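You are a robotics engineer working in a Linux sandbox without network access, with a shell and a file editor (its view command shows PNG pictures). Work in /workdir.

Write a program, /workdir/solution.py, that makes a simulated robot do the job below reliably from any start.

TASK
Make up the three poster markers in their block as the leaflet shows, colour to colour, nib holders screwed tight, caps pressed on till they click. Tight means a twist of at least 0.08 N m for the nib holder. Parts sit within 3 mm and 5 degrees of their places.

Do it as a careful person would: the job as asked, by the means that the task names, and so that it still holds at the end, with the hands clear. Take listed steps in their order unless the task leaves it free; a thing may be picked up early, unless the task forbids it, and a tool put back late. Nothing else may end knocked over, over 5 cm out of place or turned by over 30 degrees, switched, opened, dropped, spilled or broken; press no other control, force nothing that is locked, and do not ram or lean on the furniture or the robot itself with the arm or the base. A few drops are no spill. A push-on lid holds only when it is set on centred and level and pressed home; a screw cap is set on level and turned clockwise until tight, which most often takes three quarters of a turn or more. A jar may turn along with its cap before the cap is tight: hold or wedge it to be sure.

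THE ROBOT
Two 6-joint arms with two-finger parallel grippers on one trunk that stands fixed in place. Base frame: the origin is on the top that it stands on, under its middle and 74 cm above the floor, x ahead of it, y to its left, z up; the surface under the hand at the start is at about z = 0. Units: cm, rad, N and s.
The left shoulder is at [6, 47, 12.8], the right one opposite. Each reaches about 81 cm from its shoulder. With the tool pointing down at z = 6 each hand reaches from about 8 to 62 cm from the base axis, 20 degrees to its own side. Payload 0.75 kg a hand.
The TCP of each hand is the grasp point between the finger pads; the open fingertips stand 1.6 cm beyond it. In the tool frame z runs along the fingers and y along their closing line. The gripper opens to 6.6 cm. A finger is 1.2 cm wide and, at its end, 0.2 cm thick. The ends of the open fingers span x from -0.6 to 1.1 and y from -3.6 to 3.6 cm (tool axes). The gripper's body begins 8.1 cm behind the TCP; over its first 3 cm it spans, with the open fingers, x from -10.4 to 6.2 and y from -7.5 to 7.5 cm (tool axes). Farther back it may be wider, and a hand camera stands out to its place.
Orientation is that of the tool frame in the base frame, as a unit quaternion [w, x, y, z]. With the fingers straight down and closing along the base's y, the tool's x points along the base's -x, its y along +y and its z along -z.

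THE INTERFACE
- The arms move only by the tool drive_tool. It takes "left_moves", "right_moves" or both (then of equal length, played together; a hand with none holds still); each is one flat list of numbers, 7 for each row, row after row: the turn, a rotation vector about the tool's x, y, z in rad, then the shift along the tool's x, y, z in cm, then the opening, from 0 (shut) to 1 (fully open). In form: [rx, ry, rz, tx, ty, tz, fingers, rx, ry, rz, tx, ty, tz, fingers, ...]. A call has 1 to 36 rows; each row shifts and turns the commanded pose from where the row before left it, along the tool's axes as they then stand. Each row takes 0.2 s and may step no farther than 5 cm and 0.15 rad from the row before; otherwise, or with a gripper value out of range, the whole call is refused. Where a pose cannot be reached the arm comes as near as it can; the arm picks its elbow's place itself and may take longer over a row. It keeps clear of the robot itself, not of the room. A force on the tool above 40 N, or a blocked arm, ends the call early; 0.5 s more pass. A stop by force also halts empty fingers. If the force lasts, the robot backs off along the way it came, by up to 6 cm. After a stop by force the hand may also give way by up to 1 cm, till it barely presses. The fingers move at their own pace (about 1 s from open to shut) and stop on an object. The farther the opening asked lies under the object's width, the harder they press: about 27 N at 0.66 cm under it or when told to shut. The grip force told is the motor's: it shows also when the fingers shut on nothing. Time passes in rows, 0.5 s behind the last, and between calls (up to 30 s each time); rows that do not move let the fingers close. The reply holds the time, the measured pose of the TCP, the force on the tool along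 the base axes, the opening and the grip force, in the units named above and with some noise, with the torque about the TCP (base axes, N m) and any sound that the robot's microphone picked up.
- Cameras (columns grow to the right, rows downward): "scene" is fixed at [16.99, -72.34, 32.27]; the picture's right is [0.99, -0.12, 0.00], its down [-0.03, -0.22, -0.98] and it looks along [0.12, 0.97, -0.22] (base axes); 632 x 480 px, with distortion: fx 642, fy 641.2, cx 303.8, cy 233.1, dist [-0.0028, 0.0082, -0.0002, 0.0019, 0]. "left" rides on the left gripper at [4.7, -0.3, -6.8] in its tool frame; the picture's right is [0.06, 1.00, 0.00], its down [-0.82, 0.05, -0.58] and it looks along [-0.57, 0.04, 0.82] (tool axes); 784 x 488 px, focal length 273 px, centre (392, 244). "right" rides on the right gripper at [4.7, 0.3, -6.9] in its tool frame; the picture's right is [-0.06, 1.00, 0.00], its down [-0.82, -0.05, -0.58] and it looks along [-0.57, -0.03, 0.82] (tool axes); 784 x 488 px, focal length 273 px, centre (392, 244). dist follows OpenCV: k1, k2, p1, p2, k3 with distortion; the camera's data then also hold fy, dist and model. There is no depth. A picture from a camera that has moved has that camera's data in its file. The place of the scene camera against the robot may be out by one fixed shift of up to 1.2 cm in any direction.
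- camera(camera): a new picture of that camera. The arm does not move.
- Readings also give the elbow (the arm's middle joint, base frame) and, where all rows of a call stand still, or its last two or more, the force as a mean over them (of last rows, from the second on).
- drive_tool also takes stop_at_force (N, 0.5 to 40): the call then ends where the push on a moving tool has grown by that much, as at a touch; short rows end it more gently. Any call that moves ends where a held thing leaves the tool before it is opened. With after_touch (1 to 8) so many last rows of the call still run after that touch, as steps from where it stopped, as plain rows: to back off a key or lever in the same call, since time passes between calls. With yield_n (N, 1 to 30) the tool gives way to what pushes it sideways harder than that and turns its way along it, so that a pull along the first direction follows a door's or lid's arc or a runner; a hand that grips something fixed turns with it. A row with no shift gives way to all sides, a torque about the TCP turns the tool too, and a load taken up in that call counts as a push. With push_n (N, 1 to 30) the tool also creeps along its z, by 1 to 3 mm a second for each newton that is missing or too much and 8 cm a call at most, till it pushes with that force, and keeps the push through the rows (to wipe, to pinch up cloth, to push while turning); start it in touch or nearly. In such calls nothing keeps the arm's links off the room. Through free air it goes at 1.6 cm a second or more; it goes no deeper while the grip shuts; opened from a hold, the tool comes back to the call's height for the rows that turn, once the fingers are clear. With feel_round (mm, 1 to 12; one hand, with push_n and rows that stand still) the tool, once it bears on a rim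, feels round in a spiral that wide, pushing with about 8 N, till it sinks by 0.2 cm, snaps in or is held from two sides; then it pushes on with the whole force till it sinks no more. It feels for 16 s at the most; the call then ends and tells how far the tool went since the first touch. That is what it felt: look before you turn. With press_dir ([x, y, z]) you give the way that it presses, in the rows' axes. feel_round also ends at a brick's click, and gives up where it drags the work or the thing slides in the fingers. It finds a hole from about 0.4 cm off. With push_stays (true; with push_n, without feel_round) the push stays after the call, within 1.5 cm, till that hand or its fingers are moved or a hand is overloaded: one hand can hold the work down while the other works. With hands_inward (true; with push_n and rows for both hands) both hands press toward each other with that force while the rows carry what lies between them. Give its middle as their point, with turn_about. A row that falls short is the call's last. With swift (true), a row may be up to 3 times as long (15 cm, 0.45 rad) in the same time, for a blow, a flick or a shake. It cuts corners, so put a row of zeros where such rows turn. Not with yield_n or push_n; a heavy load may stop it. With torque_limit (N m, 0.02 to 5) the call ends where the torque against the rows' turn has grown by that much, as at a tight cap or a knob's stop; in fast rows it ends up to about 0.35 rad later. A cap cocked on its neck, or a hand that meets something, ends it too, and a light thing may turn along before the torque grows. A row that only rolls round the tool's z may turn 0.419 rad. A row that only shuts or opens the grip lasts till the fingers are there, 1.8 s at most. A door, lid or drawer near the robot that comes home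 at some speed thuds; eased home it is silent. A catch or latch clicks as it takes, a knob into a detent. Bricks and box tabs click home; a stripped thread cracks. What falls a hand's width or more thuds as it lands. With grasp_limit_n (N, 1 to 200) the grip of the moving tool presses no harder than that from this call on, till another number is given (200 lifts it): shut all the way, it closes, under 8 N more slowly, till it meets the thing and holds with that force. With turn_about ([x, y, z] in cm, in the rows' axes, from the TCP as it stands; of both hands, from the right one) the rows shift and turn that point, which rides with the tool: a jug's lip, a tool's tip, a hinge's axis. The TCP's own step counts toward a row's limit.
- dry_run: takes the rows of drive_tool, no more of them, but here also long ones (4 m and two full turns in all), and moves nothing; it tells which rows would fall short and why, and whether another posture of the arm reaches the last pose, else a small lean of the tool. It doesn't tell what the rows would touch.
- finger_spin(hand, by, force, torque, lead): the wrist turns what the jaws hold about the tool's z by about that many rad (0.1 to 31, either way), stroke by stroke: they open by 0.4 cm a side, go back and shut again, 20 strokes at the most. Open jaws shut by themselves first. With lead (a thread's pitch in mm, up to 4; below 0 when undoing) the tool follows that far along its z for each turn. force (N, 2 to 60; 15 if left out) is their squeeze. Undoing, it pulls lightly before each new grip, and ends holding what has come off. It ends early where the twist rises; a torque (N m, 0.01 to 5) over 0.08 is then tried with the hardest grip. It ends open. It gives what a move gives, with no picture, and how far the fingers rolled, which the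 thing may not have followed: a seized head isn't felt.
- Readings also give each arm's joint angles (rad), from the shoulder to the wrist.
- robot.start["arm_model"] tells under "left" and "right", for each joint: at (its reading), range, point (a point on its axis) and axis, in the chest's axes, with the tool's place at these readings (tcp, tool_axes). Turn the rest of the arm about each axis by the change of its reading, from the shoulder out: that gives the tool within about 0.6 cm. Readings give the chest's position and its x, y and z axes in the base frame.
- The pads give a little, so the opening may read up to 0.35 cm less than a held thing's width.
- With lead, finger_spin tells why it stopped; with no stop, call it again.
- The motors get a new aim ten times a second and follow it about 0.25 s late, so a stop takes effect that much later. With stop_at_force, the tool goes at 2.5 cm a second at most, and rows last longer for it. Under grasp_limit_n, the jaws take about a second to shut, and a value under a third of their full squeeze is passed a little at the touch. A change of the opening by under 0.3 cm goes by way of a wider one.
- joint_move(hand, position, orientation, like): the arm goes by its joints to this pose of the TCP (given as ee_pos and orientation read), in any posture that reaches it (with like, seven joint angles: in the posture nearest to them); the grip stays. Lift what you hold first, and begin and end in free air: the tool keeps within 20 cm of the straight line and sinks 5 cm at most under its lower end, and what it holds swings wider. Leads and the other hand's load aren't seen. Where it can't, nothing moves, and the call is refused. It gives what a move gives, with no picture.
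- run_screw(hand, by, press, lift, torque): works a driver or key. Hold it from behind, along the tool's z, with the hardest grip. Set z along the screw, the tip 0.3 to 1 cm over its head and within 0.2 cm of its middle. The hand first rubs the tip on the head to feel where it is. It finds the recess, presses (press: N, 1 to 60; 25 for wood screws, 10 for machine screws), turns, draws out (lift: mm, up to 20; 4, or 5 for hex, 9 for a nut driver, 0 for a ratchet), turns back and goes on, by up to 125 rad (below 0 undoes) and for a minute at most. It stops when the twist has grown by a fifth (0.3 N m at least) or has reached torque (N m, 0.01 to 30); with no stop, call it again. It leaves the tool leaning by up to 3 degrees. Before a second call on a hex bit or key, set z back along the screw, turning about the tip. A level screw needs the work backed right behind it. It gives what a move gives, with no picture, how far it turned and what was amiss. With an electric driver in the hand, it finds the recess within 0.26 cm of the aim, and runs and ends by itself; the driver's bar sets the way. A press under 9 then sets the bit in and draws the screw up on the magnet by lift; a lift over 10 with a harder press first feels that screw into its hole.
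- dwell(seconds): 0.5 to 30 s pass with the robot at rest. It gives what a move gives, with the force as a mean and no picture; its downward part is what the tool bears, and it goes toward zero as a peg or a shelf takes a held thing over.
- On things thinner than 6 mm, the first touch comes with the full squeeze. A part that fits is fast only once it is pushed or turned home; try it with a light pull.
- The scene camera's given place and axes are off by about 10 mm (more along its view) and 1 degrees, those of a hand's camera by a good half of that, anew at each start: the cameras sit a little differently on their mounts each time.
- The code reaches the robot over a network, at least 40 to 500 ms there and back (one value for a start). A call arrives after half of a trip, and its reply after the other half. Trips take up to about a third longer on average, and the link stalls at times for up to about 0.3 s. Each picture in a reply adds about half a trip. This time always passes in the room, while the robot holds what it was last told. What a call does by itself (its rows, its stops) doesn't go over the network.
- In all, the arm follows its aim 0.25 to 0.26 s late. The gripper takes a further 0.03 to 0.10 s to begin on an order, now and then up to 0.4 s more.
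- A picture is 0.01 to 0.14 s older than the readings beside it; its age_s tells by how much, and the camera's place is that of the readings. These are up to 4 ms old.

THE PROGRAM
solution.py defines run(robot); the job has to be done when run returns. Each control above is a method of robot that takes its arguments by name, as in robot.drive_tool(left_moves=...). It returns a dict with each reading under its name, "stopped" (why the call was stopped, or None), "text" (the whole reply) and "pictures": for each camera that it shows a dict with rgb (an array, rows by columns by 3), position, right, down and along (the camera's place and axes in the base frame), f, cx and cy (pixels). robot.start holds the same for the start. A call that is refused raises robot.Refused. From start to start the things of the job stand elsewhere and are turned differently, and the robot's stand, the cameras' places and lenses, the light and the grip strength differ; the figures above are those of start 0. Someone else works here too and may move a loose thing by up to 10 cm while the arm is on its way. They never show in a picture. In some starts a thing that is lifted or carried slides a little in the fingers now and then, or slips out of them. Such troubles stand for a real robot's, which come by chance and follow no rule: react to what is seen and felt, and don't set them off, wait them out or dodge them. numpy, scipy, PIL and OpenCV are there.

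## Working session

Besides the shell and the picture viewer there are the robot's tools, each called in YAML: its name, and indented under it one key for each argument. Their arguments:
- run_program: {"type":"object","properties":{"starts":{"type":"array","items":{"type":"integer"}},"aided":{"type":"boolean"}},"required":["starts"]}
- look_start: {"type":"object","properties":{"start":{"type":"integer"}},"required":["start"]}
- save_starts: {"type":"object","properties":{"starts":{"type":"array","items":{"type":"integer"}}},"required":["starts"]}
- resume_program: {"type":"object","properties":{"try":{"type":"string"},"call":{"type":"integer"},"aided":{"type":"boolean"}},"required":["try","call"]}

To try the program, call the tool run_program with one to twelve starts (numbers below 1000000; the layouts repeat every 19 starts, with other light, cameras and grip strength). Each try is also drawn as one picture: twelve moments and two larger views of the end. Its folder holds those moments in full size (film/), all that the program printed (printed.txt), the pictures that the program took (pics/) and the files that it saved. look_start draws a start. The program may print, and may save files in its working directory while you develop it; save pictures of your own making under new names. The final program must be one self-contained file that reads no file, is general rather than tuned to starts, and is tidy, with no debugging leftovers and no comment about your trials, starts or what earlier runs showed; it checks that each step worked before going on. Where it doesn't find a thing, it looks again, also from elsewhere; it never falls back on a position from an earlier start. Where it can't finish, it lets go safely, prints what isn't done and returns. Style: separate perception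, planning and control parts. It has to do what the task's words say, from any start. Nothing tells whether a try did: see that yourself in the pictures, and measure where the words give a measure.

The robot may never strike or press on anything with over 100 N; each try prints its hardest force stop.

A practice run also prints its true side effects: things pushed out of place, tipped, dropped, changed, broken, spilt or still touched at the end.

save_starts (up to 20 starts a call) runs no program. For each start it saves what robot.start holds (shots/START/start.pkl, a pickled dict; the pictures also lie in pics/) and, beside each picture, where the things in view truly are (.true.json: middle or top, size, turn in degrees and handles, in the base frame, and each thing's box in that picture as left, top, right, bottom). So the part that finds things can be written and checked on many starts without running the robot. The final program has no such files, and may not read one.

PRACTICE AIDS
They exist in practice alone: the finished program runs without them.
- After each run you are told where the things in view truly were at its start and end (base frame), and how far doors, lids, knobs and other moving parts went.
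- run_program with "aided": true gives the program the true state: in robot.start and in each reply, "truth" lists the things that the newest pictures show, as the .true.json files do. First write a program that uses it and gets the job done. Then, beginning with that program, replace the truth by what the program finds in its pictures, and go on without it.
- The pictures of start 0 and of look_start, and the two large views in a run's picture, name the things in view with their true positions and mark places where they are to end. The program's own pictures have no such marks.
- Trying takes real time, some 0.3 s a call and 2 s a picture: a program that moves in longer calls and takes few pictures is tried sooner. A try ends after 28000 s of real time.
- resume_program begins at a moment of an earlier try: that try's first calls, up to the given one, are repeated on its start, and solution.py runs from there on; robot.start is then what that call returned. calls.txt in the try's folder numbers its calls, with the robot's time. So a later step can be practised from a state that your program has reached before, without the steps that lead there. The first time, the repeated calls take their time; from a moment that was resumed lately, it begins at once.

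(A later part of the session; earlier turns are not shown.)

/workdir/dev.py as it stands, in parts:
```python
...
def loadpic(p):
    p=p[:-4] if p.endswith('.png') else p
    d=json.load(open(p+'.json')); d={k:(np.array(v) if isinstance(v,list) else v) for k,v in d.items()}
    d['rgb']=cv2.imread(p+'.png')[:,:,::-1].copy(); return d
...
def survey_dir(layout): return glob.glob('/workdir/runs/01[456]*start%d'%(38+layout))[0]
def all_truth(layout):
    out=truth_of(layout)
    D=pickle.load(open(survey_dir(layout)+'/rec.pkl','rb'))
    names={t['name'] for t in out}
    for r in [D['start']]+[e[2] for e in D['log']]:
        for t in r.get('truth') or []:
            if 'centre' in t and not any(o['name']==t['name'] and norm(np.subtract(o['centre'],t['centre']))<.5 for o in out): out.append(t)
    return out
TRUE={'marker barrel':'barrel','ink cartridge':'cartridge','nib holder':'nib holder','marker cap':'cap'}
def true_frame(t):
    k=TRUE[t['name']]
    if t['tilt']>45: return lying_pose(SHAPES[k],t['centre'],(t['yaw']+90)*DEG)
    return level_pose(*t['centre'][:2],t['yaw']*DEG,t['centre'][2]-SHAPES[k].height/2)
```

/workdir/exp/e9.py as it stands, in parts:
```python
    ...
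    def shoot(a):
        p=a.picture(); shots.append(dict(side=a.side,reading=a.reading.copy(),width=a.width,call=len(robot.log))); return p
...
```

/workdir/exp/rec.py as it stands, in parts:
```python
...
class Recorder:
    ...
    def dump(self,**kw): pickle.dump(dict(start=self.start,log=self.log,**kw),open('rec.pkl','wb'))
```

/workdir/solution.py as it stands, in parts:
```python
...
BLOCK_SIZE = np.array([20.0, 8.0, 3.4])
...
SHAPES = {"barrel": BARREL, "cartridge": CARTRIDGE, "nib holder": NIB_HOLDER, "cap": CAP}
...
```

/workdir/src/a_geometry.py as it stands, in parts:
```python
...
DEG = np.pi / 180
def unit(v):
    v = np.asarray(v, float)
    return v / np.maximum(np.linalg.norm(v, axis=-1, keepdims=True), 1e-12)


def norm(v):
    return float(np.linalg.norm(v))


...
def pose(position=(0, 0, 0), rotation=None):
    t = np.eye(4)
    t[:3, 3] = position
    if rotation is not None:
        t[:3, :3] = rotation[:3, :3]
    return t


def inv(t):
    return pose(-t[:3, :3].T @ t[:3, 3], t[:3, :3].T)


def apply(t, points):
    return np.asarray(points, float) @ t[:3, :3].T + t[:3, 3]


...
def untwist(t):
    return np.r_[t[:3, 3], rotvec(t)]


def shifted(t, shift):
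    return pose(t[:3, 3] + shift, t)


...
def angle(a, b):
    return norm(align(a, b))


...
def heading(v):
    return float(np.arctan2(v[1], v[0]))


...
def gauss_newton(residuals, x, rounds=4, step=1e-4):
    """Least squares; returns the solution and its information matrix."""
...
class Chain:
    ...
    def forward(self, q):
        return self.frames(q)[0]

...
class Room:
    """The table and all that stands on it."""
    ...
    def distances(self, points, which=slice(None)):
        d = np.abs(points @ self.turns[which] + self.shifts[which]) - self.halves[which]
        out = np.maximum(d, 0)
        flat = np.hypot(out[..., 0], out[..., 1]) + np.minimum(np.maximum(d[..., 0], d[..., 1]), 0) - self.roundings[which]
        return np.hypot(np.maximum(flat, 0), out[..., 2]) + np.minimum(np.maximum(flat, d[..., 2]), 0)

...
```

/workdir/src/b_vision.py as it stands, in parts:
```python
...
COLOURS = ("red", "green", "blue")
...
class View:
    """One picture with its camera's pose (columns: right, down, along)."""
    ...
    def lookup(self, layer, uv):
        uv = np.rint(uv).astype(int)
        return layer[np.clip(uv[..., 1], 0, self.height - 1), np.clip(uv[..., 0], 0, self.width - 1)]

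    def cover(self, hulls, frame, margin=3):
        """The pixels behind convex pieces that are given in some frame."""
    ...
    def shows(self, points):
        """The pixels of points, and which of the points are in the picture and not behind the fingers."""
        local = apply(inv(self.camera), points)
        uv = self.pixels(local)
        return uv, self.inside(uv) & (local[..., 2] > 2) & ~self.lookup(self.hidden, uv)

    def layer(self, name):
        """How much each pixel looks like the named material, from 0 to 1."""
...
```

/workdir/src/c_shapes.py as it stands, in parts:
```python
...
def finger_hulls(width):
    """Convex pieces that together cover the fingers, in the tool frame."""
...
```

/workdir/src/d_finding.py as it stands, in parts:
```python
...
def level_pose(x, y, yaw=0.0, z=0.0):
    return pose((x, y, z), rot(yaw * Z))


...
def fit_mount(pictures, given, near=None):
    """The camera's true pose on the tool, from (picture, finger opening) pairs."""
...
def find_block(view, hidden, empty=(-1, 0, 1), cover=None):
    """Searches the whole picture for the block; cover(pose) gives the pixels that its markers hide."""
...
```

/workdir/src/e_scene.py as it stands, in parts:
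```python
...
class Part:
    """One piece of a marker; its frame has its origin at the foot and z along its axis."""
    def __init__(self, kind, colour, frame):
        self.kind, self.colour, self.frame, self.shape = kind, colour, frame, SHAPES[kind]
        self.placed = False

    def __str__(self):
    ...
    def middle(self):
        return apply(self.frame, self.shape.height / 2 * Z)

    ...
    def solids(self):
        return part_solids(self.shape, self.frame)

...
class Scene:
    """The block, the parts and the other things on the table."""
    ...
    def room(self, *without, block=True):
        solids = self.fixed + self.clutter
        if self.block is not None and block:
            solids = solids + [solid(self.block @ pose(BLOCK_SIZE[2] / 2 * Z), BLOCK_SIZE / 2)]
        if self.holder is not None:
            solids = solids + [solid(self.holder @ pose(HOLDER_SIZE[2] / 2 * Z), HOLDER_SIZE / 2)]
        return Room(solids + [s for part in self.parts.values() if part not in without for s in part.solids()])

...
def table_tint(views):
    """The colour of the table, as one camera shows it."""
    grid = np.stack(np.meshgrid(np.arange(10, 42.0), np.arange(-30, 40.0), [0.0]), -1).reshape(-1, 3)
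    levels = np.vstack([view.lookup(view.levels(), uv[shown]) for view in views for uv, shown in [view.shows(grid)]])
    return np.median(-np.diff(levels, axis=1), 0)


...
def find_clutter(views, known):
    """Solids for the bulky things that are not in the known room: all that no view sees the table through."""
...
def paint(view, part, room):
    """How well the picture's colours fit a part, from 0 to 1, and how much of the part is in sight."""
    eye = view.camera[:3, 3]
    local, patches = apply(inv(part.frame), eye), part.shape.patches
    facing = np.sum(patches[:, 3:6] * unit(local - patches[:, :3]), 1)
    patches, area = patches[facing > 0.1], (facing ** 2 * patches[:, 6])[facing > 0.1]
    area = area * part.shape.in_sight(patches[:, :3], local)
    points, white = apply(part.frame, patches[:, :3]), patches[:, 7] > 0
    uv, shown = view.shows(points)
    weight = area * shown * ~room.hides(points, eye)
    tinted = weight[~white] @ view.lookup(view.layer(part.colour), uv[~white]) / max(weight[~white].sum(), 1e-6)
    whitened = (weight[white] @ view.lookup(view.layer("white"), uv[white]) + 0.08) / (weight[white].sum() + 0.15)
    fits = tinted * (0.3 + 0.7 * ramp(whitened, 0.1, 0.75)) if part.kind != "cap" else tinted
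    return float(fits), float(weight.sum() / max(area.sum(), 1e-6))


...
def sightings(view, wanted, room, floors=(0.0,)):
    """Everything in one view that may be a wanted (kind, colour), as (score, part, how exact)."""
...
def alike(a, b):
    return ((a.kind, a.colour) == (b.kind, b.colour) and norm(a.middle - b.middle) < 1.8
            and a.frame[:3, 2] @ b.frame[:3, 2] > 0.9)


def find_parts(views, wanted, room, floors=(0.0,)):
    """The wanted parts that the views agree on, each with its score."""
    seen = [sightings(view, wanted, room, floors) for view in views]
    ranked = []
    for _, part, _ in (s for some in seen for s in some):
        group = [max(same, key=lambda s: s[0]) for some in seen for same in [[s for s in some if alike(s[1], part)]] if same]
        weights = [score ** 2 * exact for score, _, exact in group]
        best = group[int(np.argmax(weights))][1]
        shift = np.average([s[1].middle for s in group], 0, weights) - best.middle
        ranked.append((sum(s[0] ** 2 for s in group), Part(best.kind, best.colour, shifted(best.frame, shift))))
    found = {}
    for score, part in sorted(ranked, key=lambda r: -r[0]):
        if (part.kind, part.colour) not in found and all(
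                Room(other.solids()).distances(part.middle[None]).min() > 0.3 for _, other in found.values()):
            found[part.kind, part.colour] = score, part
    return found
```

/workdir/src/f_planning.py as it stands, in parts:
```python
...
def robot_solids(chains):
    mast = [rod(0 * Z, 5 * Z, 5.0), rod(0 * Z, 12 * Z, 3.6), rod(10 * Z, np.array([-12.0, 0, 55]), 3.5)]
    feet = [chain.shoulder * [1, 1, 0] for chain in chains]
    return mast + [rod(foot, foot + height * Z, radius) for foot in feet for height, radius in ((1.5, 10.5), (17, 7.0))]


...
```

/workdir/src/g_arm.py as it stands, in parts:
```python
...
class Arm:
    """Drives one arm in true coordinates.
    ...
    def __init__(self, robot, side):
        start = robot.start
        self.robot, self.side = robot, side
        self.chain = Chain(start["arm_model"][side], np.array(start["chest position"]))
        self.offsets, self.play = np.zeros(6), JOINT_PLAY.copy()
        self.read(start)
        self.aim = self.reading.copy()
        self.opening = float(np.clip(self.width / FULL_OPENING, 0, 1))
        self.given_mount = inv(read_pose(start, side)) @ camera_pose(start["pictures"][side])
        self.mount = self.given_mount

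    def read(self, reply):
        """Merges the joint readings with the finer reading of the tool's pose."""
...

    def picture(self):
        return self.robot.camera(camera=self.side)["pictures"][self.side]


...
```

View /workdir/view/m.png

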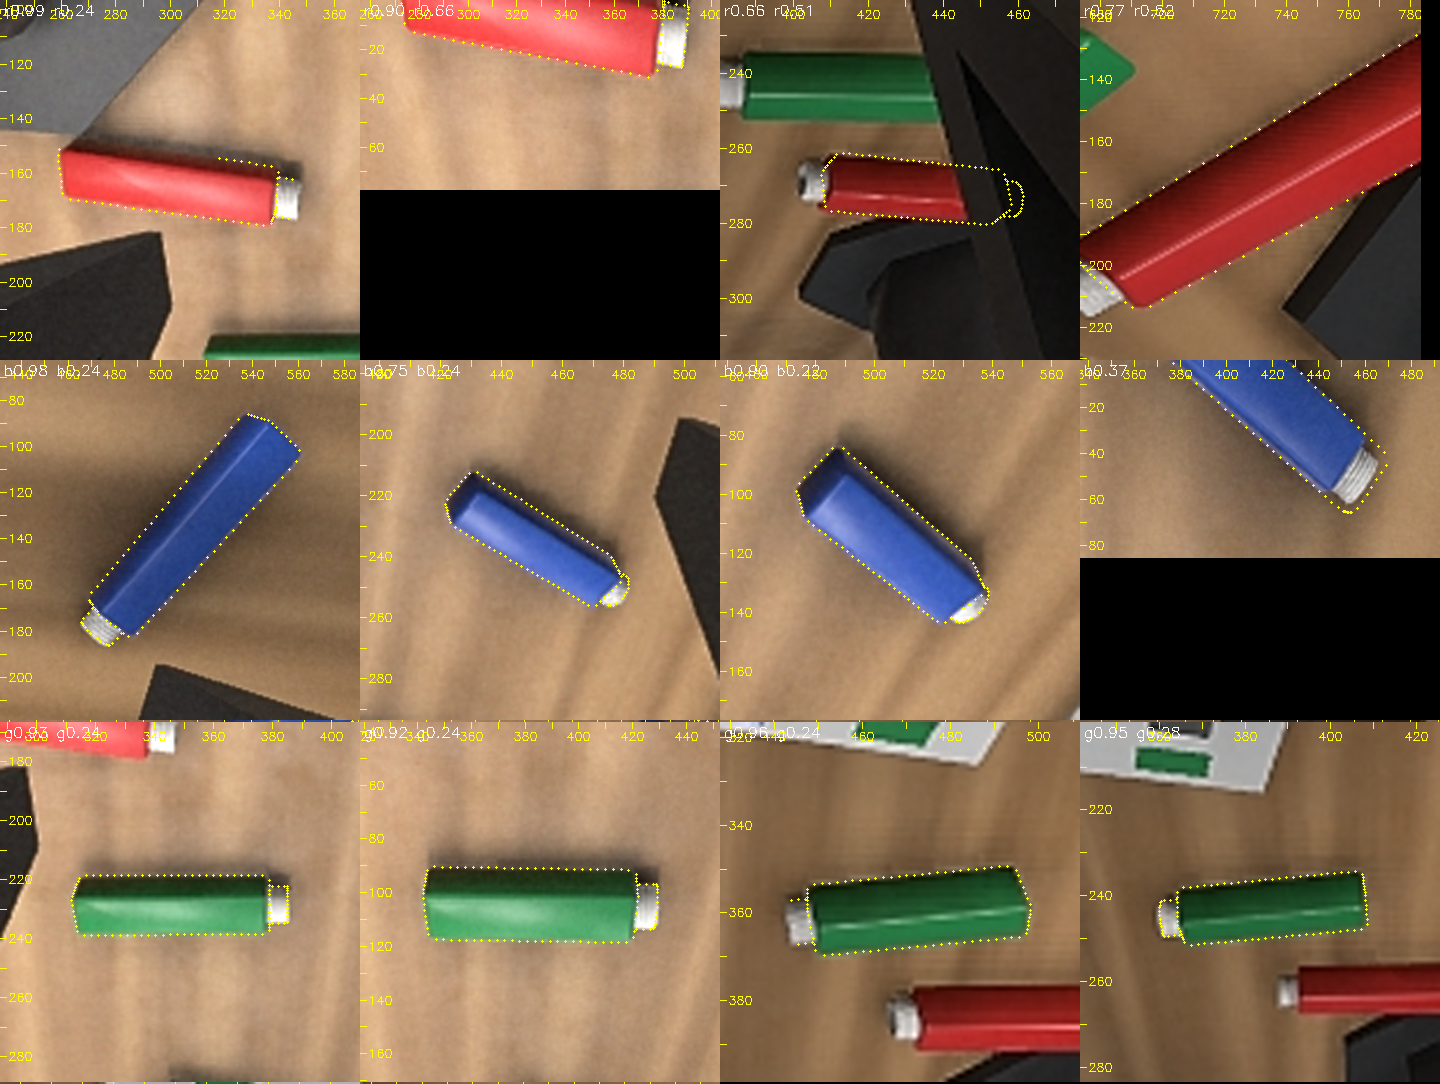

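```bash
cd /workdir && ./py - <<'EOF'
e=open('src/e_scene.py').read()
e=e.replace('+ 0.08) / (weight[white].sum() + 0.15)','+ 0.035) / (weight[white].sum() + 0.15)')
i=e.index('def find_parts')
e=e[:i]+'''def find_parts(views, wanted, room, floors=(0.0,)):
    """The wanted parts that the views agree on; each knows its score and where each view shows it."""
    seen = [sightings(view, wanted, room, floors) for view in views]
    ranked = []
    for _, part, _ in (s for some in seen for s in some):
        group = {k: max(same, key=lambda s: s[0]) for k, some in enumerate(seen)
                 for same in [[s for s in some if alike(s[1], part)]] if same}
        scores, parts, exact = zip(*group.values())
        weights = np.array(scores) ** 2 * exact
        best = parts[int(np.argmax(weights))]
        shift = np.average([p.middle for p in parts], 0, weights) - best.middle
        merged = Part(best.kind, best.colour, shifted(best.frame, shift))
        merged.score = float(np.sum(np.array(scores) ** 2))
        merged.bearings = {k: unit(apply(inv(views[k].camera), s[1].middle)) for k, s in group.items() if s[0] > 0.6}
        ranked.append(merged)
    found = {}
    for part in sorted(ranked, key=lambda part: -part.score):
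        if (part.kind, part.colour) not in found and all(
                Room(other.solids()).distances(part.middle[None]).min() > 0.3 for other in found.values()):
            found[part.kind, part.colour] = part
    return found


def holder_pose(cartridges):
    """The holder's pose from the three cartridges that stand in it in a row."""
    spots = np.array([part.middle[:2] for part in cartridges])
    return level_pose(*spots.mean(0), heading(np.linalg.svd(spots - spots.mean(0))[2][0]))


def white_balance(views, block):
    """Gains that make the top of the block grey, as one camera shows it."""
    points = apply(block, [[x, 2.6, BLOCK_SIZE[2]] for x in np.arange(-9, 9.1)])
    whites = np.vstack([view.lookup(view.image, uv[shown & (view.lookup(view.layer("white"), uv) > 0.5)])
                        for view in views for uv, shown in [view.shows(points)]])
    return np.median(whites[:, 1:2] / whites, 0) if len(whites) > 10 else np.ones(3)
'''
e=e.replace('''        self.placed = False
''','''        self.placed, self.score, self.bearings = False, 0.0, {}
''',1)
open('src/e_scene.py','w').write(e)
g=open('src/g_arm.py').read()
i=g.index('    def picture(self):')
g=g[:i]+'''    def shoot(self):
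        return Shot(self, self.robot.camera(camera=self.side)["pictures"][self.side])


class Shot:
    """A picture with the readings that go with it, so that it can be placed anew after calibrating."""

    def __init__(self, arm, picture):
        self.arm, self.picture, self.reading, self.width = arm, picture, arm.reading.copy(), arm.width
        self.block = None

    def view(self):
        arm = self.arm
        tool = arm.chain.forward(self.reading + arm.offsets)
        view = View(self.picture, tool @ arm.mount, arm.balance, arm.table_tint)
        view.hidden = view.cover(finger_hulls(self.width), tool)
        return view


def calibrate(arms, shots, block, parts=()):
    """Sets the joint offsets of both arms so that all shots agree on the block and the parts.

    A shot that shows the block holds its pose in the camera's frame and the covariance of that.
    Returns the block's pose.
    """
    spread = np.r_[np.tile(np.array([1.5, 0.4, 0.5, 2.5, 2.0, 4.0]) * DEG, 2), 30, 30, 1, np.full(2 * len(parts), 3.0)]
    slack = np.diag([0.08, 0.08, 0.06, 0.003, 0.003, 0.002]) ** 2
    blocks = [(k, shot.block[0], np.linalg.inv(np.linalg.cholesky(4 * shot.block[1] + slack)))
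              for k, shot in enumerate(shots) if shot.block]

    def misfits(x):
        cameras = [shot.arm.chain.forward(shot.reading + x[6 * arms.index(shot.arm):][:6]) @ shot.arm.mount for shot in shots]
        place = inv(block @ level_pose(*x[12:15]))
        out = [whiten @ untwist(place @ cameras[k] @ local) for k, local, whiten in blocks]
        for part, (dx, dy) in zip(parts, x[15:].reshape(-1, 2)):
            spot = part.middle + [dx, dy, 0]
            out += [np.cross(cameras[k][:3, :3] @ ray, unit(spot - cameras[k][:3, 3])) / 0.005 for k, ray in part.bearings.items()]
        return out

    x = np.r_[arms[0].offsets, arms[1].offsets, np.zeros(len(spread) - 12)]
    trust = np.ones(len(misfits(x)))
    for _ in range(3):
        x, _ = gauss_newton(lambda y: np.concatenate([y / spread] + [t * m for t, m in zip(trust, misfits(y))]), x, 2)
        trust = [1 / np.sqrt(1 + m @ m / (2 * len(m))) for m in misfits(x)]
    arms[0].offsets, arms[1].offsets = x[:6], x[6:12]
    return block @ level_pose(*x[12:15])
'''
g=g.replace('''        self.mount = self.given_mount
''','''        self.mount, self.balance, self.table_tint = self.given_mount, np.ones(3), np.zeros(2)
        self.held, self.grasp = None, None
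''')
open('src/g_arm.py','w').write(g)
EOF
cat > exp/s11.py <<'EOF'
exec(open('/workdir/dev.py').read())
import time
def load(n,which):
    d=survey_dir(n); D=pickle.load(open(d+'/rec.pkl','rb'))
    class Fake: start=D['start']
    arms=[Arm(Fake,s) for s in ('left','right')]
    fs=[f for f in sorted(glob.glob(d+'/pics/*.png')) if '/000_' not in f]
    shots=[Shot(a,D['start']['pictures'][a.side]) for a in arms]; extra=[]; cnt={}
    for s,f in zip(D['shots'],fs):
        a=arms[s['side']=='right']; a.reading=s['reading']; a.width=s['width']; cnt[a]=cnt.get(a,0)+1
        (shots if cnt[a]<=which else extra).append(Shot(a,loadpic(f)))
    for a in arms:
        mine=[s for s in shots+extra if s.arm is a]; pics=[(s.picture,s.width) for s in mine[1:3]+[s for s in mine if s.width<5]]
        a.mount,sh=fit_mount(pics[:1],a.given_mount); a.mount,sh=fit_mount(pics,a.given_mount,a.mount)
    return arms,shots
for n in map(int,sys.argv[1:]):
  line='%2d'%n
  for which in (5,7):
    arms,shots=load(n,which); best=None
    for s in shots:
        v=s.view(); f=find_block(v,v.hidden)
        if f: s.block=(inv(v.camera)@f.pose,np.linalg.inv(f.info)); best=f if best is None or f.sigma[:3].max()<best.sigma[:3].max() else best
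    sc=Scene(robot_solids([a.chain for a in arms])); sc.block=calibrate(arms,shots,level_pose(*best.pose[:2,3],heading(best.pose[:3,0])))
    for a in arms:
        a.balance=white_balance([s.view() for s in shots if s.arm is a],sc.block); a.table_tint=table_tint([s.view() for s in shots if s.arm is a])
    T=all_truth(n); line+=' || %d+%d'%tuple(sum(bool(s.block) for s in shots if s.arm is a) for a in arms)
    for k in range(2):
        V=[s.view() for s in shots]; sc.clutter=[]; sc.clutter=find_clutter(V,sc.room())
        F=find_parts(V,[(k,c) for k in SHAPES for c in COLOURS],sc.room())
        E=[];A=[]
        for (kind,c),p in F.items():
            t=min((t for t in T if TRUE.get(t['name'])==kind),key=lambda t:norm(p.middle-t['centre'])); E.append(norm(p.middle-t['centre'])); A.append(angle(p.frame[:3,2],true_frame(t)[:3,2])/DEG)
        line+=' | n%d err %.2f %.2f ang %d min %.1f'%(len(F),np.mean(E),max(E),max(A),min(p.score for p in F.values()))
        if k==0: sc.block=calibrate(arms,shots,sc.block,list(F.values()))
    pickle.dump(dict(B=sc.block,clutter=sc.clutter,parts={k:p.frame for k,p in F.items()}),open('view/scene%d.pkl'%n,'wb'))
  print(line,flush=True)
EOF
(./py exp/s11.py 0 1 2 3 4 5 6 7 8 9 > view/a.txt 2>&1 &) ; timeout 570 ./py exp/s11.py 10 11 12 13 14 15 16 17 18 > view/b.txt 2>&1; cat view/a.txt view/b.txt
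```

```text
 0 || 4+4 | n12 err 0.30 0.65 ang 1 min 1.2 | n12 err 0.26 0.58 ang 1 min 1.3 || 6+6 | n12 err 0.27 0.58 ang 0 min 1.3 | n12 err 0.29 0.56 ang 0 min 1.2
 1 || 5+6 | n12 err 0.25 0.44 ang 1 min 0.7 | n12 err 0.26 0.47 ang 2 min 0.7 || 7+8 | n12 err 0.26 0.45 ang 1 min 0.7 | n12 err 0.27 0.47 ang 2 min 0.7
 2 || 5+6 | n12 err 0.89 1.21 ang 2 min 1.2 | n12 err 0.86 1.15 ang 2 min 1.2 || 7+8 | n12 err 0.97 1.30 ang 2 min 1.2 | n12 err 1.01 1.38 ang 2 min 1.2
 3 || 5+3 | n12 err 0.80 1.06 ang 0 min 1.7 | n12 err 0.82 1.08 ang 0 min 1.7 || 7+5 | n12 err 0.75 1.01 ang 0 min 1.9 | n12 err 0.81 1.08 ang 0 min 1.9
 4 || 3+4 | n12 err 0.51 0.82 ang 1 min 1.9 | n12 err 0.55 0.87 ang 1 min 1.9 || 5+6 | n12 err 0.59 1.02 ang 1 min 1.9 | n12 err 0.62 0.97 ang 1 min 1.1
 5 || 3+3 | n12 err 0.40 0.63 ang 1 min 0.9 | n12 err 0.45 0.73 ang 1 min 0.9 || 5+5 | n12 err 0.41 0.65 ang 1 min 0.9 | n12 err 0.43 0.70 ang 1 min 0.9
 6 || 3+4 | n12 err 0.39 0.68 ang 1 min 0.9 | n12 err 0.39 0.66 ang 1 min 0.9 || 5+6 | n12 err 0.31 0.59 ang 1 min 1.1 | n12 err 0.32 0.58 ang 1 min 1.1
 7 || 4+4 | n12 err 0.37 0.59 ang 1 min 0.9 | n12 err 0.37 0.68 ang 1 min 0.9 || 6+6 | n12 err 0.37 0.78 ang 1 min 0.9 | n12 err 0.37 0.79 ang 1 min 0.9
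 8 || 6+5 | n12 err 0.33 0.60 ang 1 min 1.5 | n12 err 0.40 0.67 ang 1 min 1.5 || 8+7 | n12 err 0.35 0.59 ang 0 min 1.8 | n12 err 0.41 0.67 ang 0 min 1.8
10 || 3+3 | n12 err 0.47 0.87 ang 1 min 1.0 | n12 err 0.54 1.06 ang 1 min 1.0 || 5+5 | n12 err 0.46 0.88 ang 1 min 1.5 | n12 err 0.51 1.02 ang 1 min 1.5
11 || 3+2 | n12 err 0.55 0.80 ang 1 min 0.9 | n12 err 0.40 0.63 ang 1 min 1.0 || 5+4 | n12 err 0.42 0.63 ang 1 min 1.0 | n12 err 0.41 0.65 ang 1 min 0.9
12 || 4+3 | n12 err 0.41 0.76 ang 1 min 1.5 | n12 err 0.38 0.75 ang 0 min 1.5 || 6+5 | n12 err 0.39 0.73 ang 0 min 1.5 | n12 err 0.37 0.72 ang 0 min 1.5
13 || 5+5 | n12 err 0.46 0.68 ang 1 min 1.0 | n12 err 0.45 0.67 ang 1 min 1.0 || 7+7 | n12 err 0.49 0.70 ang 1 min 1.0 | n12 err 0.47 0.67 ang 1 min 1.0
14 || 4+4 | n12 err 0.36 0.61 ang 1 min 0.8 | n12 err 0.39 0.74 ang 1 min 0.8 || 6+6 | n12 err 0.41 0.72 ang 1 min 1.5 | n12 err 0.43 0.78 ang 1 min 1.5
15 || 5+5 | n12 err 0.39 0.75 ang 1 min 0.9 | n12 err 0.38 0.79 ang 1 min 0.9 || 7+7 | n12 err 0.34 0.66 ang 1 min 1.1 | n12 err 0.33 0.65 ang 1 min 1.1
16 || 3+3 | n12 err 0.23 0.49 ang 0 min 1.5 | n12 err 0.25 0.55 ang 1 min 1.4 || 5+5 | n12 err 0.28 0.49 ang 0 min 1.8 | n12 err 0.24 0.53 ang 0 min 1.8
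17 || 6+5 | n12 err 0.54 0.72 ang 1 min 0.8 | n12 err 0.49 0.68 ang 1 min 0.8 || 8+7 | n12 err 0.58 0.80 ang 0 min 0.8 | n12 err 0.49 0.70 ang 0 min 0.8
18 || 3+2 | n12 err 0.92 1.29 ang 0 min 1.3 | n12 err 0.74 0.97 ang 0 min 1.2 || 4+4 | n12 err 0.99 1.32 ang 0 min 1.3 | n12 err 0.86 1.14 ang 0 min 1.3
```

```bash
cd /workdir && ./py - <<'EOF'
s=open('exp/s11.py').read()
s=s.replace("for which in (5,7)","for which in (5,)")
s=s.replace("E=[];A=[]","E=[];A=[];P=[];Q=[]").replace("; A.append(angle","; P.append(p.middle); Q.append(t['centre']); A.append(angle")
s=s.replace("        if k==0:","""        P=np.array(P);Q=np.array(Q); x,_=gauss_newton(lambda x:(apply(level_pose(*x),P)-Q)[:,:2].ravel(),np.zeros(3)); r=np.linalg.norm((apply(level_pose(*x),P)-Q)[:,:2],axis=1)
        line+=' rigid %s res %.2f %.2f dz %.2f'%((x*[1,1,1/DEG]).round(1),r.mean(),r.max(),np.abs(P-Q)[:,2].max())
        if k==0:""").replace("' | n%d err %.2f %.2f ang %d min %.1f'%(len(F),np.mean(E),max(E),max(A),min(p.score for p in F.values()))","' |'")
open('exp/s12.py','w').write(s)
EOF
(./py exp/s12.py 2 3 9 4 > view/a.txt 2>&1 &) ; timeout 570 ./py exp/s12.py 18 10 17 0 > view/b.txt 2>&1; sleep 5; cat view/a.txt view/b.txt
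```

```text
 2 || 5+6 | rigid [-0.4  0.2 -1.1] res 0.21 0.34 dz 0.44 | rigid [-0.4  0.2 -1.1] res 0.15 0.27 dz 0.48
 3 || 5+3 | rigid [-0.7 -0.   0.3] res 0.18 0.34 dz 0.33 | rigid [-0.7  0.   0.4] res 0.13 0.31 dz 0.36
 9 || 4+3 | rigid [-0.3  0.2  1. ] res 0.13 0.24 dz 0.37 | rigid [-0.3  0.3  0.8] res 0.11 0.17 dz 0.51
 4 || 3+4 | rigid [-0.4  0.3 -0.4] res 0.16 0.30 dz 0.62 | rigid [-0.4  0.3 -0.2] res 0.11 0.24 dz 0.72
18 || 3+2 | rigid [-0.8  0.3 -0.8] res 0.13 0.27 dz 0.47 | rigid [-0.6  0.1 -0.7] res 0.08 0.12 dz 0.59
10 || 3+3 | rigid [-0.4 -0.5  1. ] res 0.11 0.35 dz 0.30 | rigid [-0.5 -0.5  1.1] res 0.11 0.28 dz 0.41
17 || 6+5 | rigid [ 0.5  0.2 -0.1] res 0.15 0.25 dz 0.30 | rigid [ 0.4  0.2 -0.1] res 0.14 0.25 dz 0.31
 0 || 4+4 | rigid [-0.1 -0.3  0.2] res 0.11 0.28 dz 0.47 | rigid [-0.  -0.3  0.3] res 0.12 0.23 dz 0.49
```

```bash
cd /workdir && cat > exp/s13.py <<'EOF'
exec(open('/workdir/dev.py').read())
D={}
for n in range(19):
    S=pickle.load(open('view/scene%d.pkl'%n,'rb')); T=all_truth(n)
    for (k,c),f in S['parts'].items():
        p=Part(k,c,f); t=min((t for t in T if TRUE.get(t['name'])==k),key=lambda t:norm(p.middle-t['centre'])); D.setdefault((k,c),[]).append(p.middle[2]-t['centre'][2])
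for k in sorted(D): print(k,np.mean(D[k]).round(2),np.std(D[k]).round(2))
EOF
./py exp/s13.py; sed -n 1,45p exp/f4.py | cut -c1-220 | head -30
```

```text
('barrel', 'blue') -0.42 0.08
('barrel', 'green') -0.34 0.09
('barrel', 'red') -0.41 0.14
('cap', 'blue') -0.04 0.04
('cap', 'green') 0.0 0.05
('cap', 'red') -0.03 0.04
('cartridge', 'blue') -0.23 0.04
('cartridge', 'green') -0.26 0.05
('cartridge', 'red') -0.24 0.05
('nib holder', 'blue') -0.14 0.02
('nib holder', 'green') -0.13 0.02
('nib holder', 'red') -0.16 0.03
from dev import *
from scipy.optimize import least_squares
from scipy.sparse import lil_matrix
def finger_outline(g,w):
    xa,xb,x1,y1,x3,y3,ya,y0=g
    o=Outline()
    for s in(-1,1):
        P=lambda x,y,z:np.array([x,s*(w/2+y+y0),z])
        o.line(P(xb,0,1.6),P(x1,y1,-3.5),-s*Y,'dark',24,trim=.04)
        o.line(P(xb,0,1.6),P(xa,0,1.6),-s*Y+Z*.0,'dark',6,trim=.2)
        o.line(P(xa,ya,1.6),P(x3,y3,-1.7),X,'dark',20,trim=.05)
    return o
def nominal(side):
    s=1 if side=='left' else -1
    al=unit([-0.572,0.0345*s,0.8195]); r=unit([0.0605*s,0.998,0]); r=unit(r-al*(r@al))
    return pose([4.7,-0.27*s,-6.8],np.stack([r,np.cross(al,r),al],1))
def fitmount(g,views,M0,starts=(-1.6,-.8,0,.8,1.6),x0=None):
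    best=None
    for dz in starts:
        x=np.array([0,0,dz,0,0,0.]) if x0 is None else x0.copy()
        for reach in ((24,16,10,6,3,2) if x0 is None else (4,2)):
            ms=[Matches(v,finger_outline(g,w),inv(M0@twist(x)),reach) for v,w in views]
            for sc in(reach,reach/2.5):
                ws=[np.sqrt(m.trust(inv(M0@twist(x)),sc)) for m in ms]
                k=max(reach/3,1)
                x,_=gauss_newton(lambda x:np.concatenate([w*m.errors(inv(M0@twist(x)))/k for m,w in zip(ms,ws)]+[x/[.5,.5,1.2,.015,.015,.015]]),x,2)
        s=sum(m.support(inv(M0@twist(x)))[1] for m in ms)/len(ms)
        if best is None or s>best[0]: best=(s,x,ms)
    return best
if __name__=='__main__':
```

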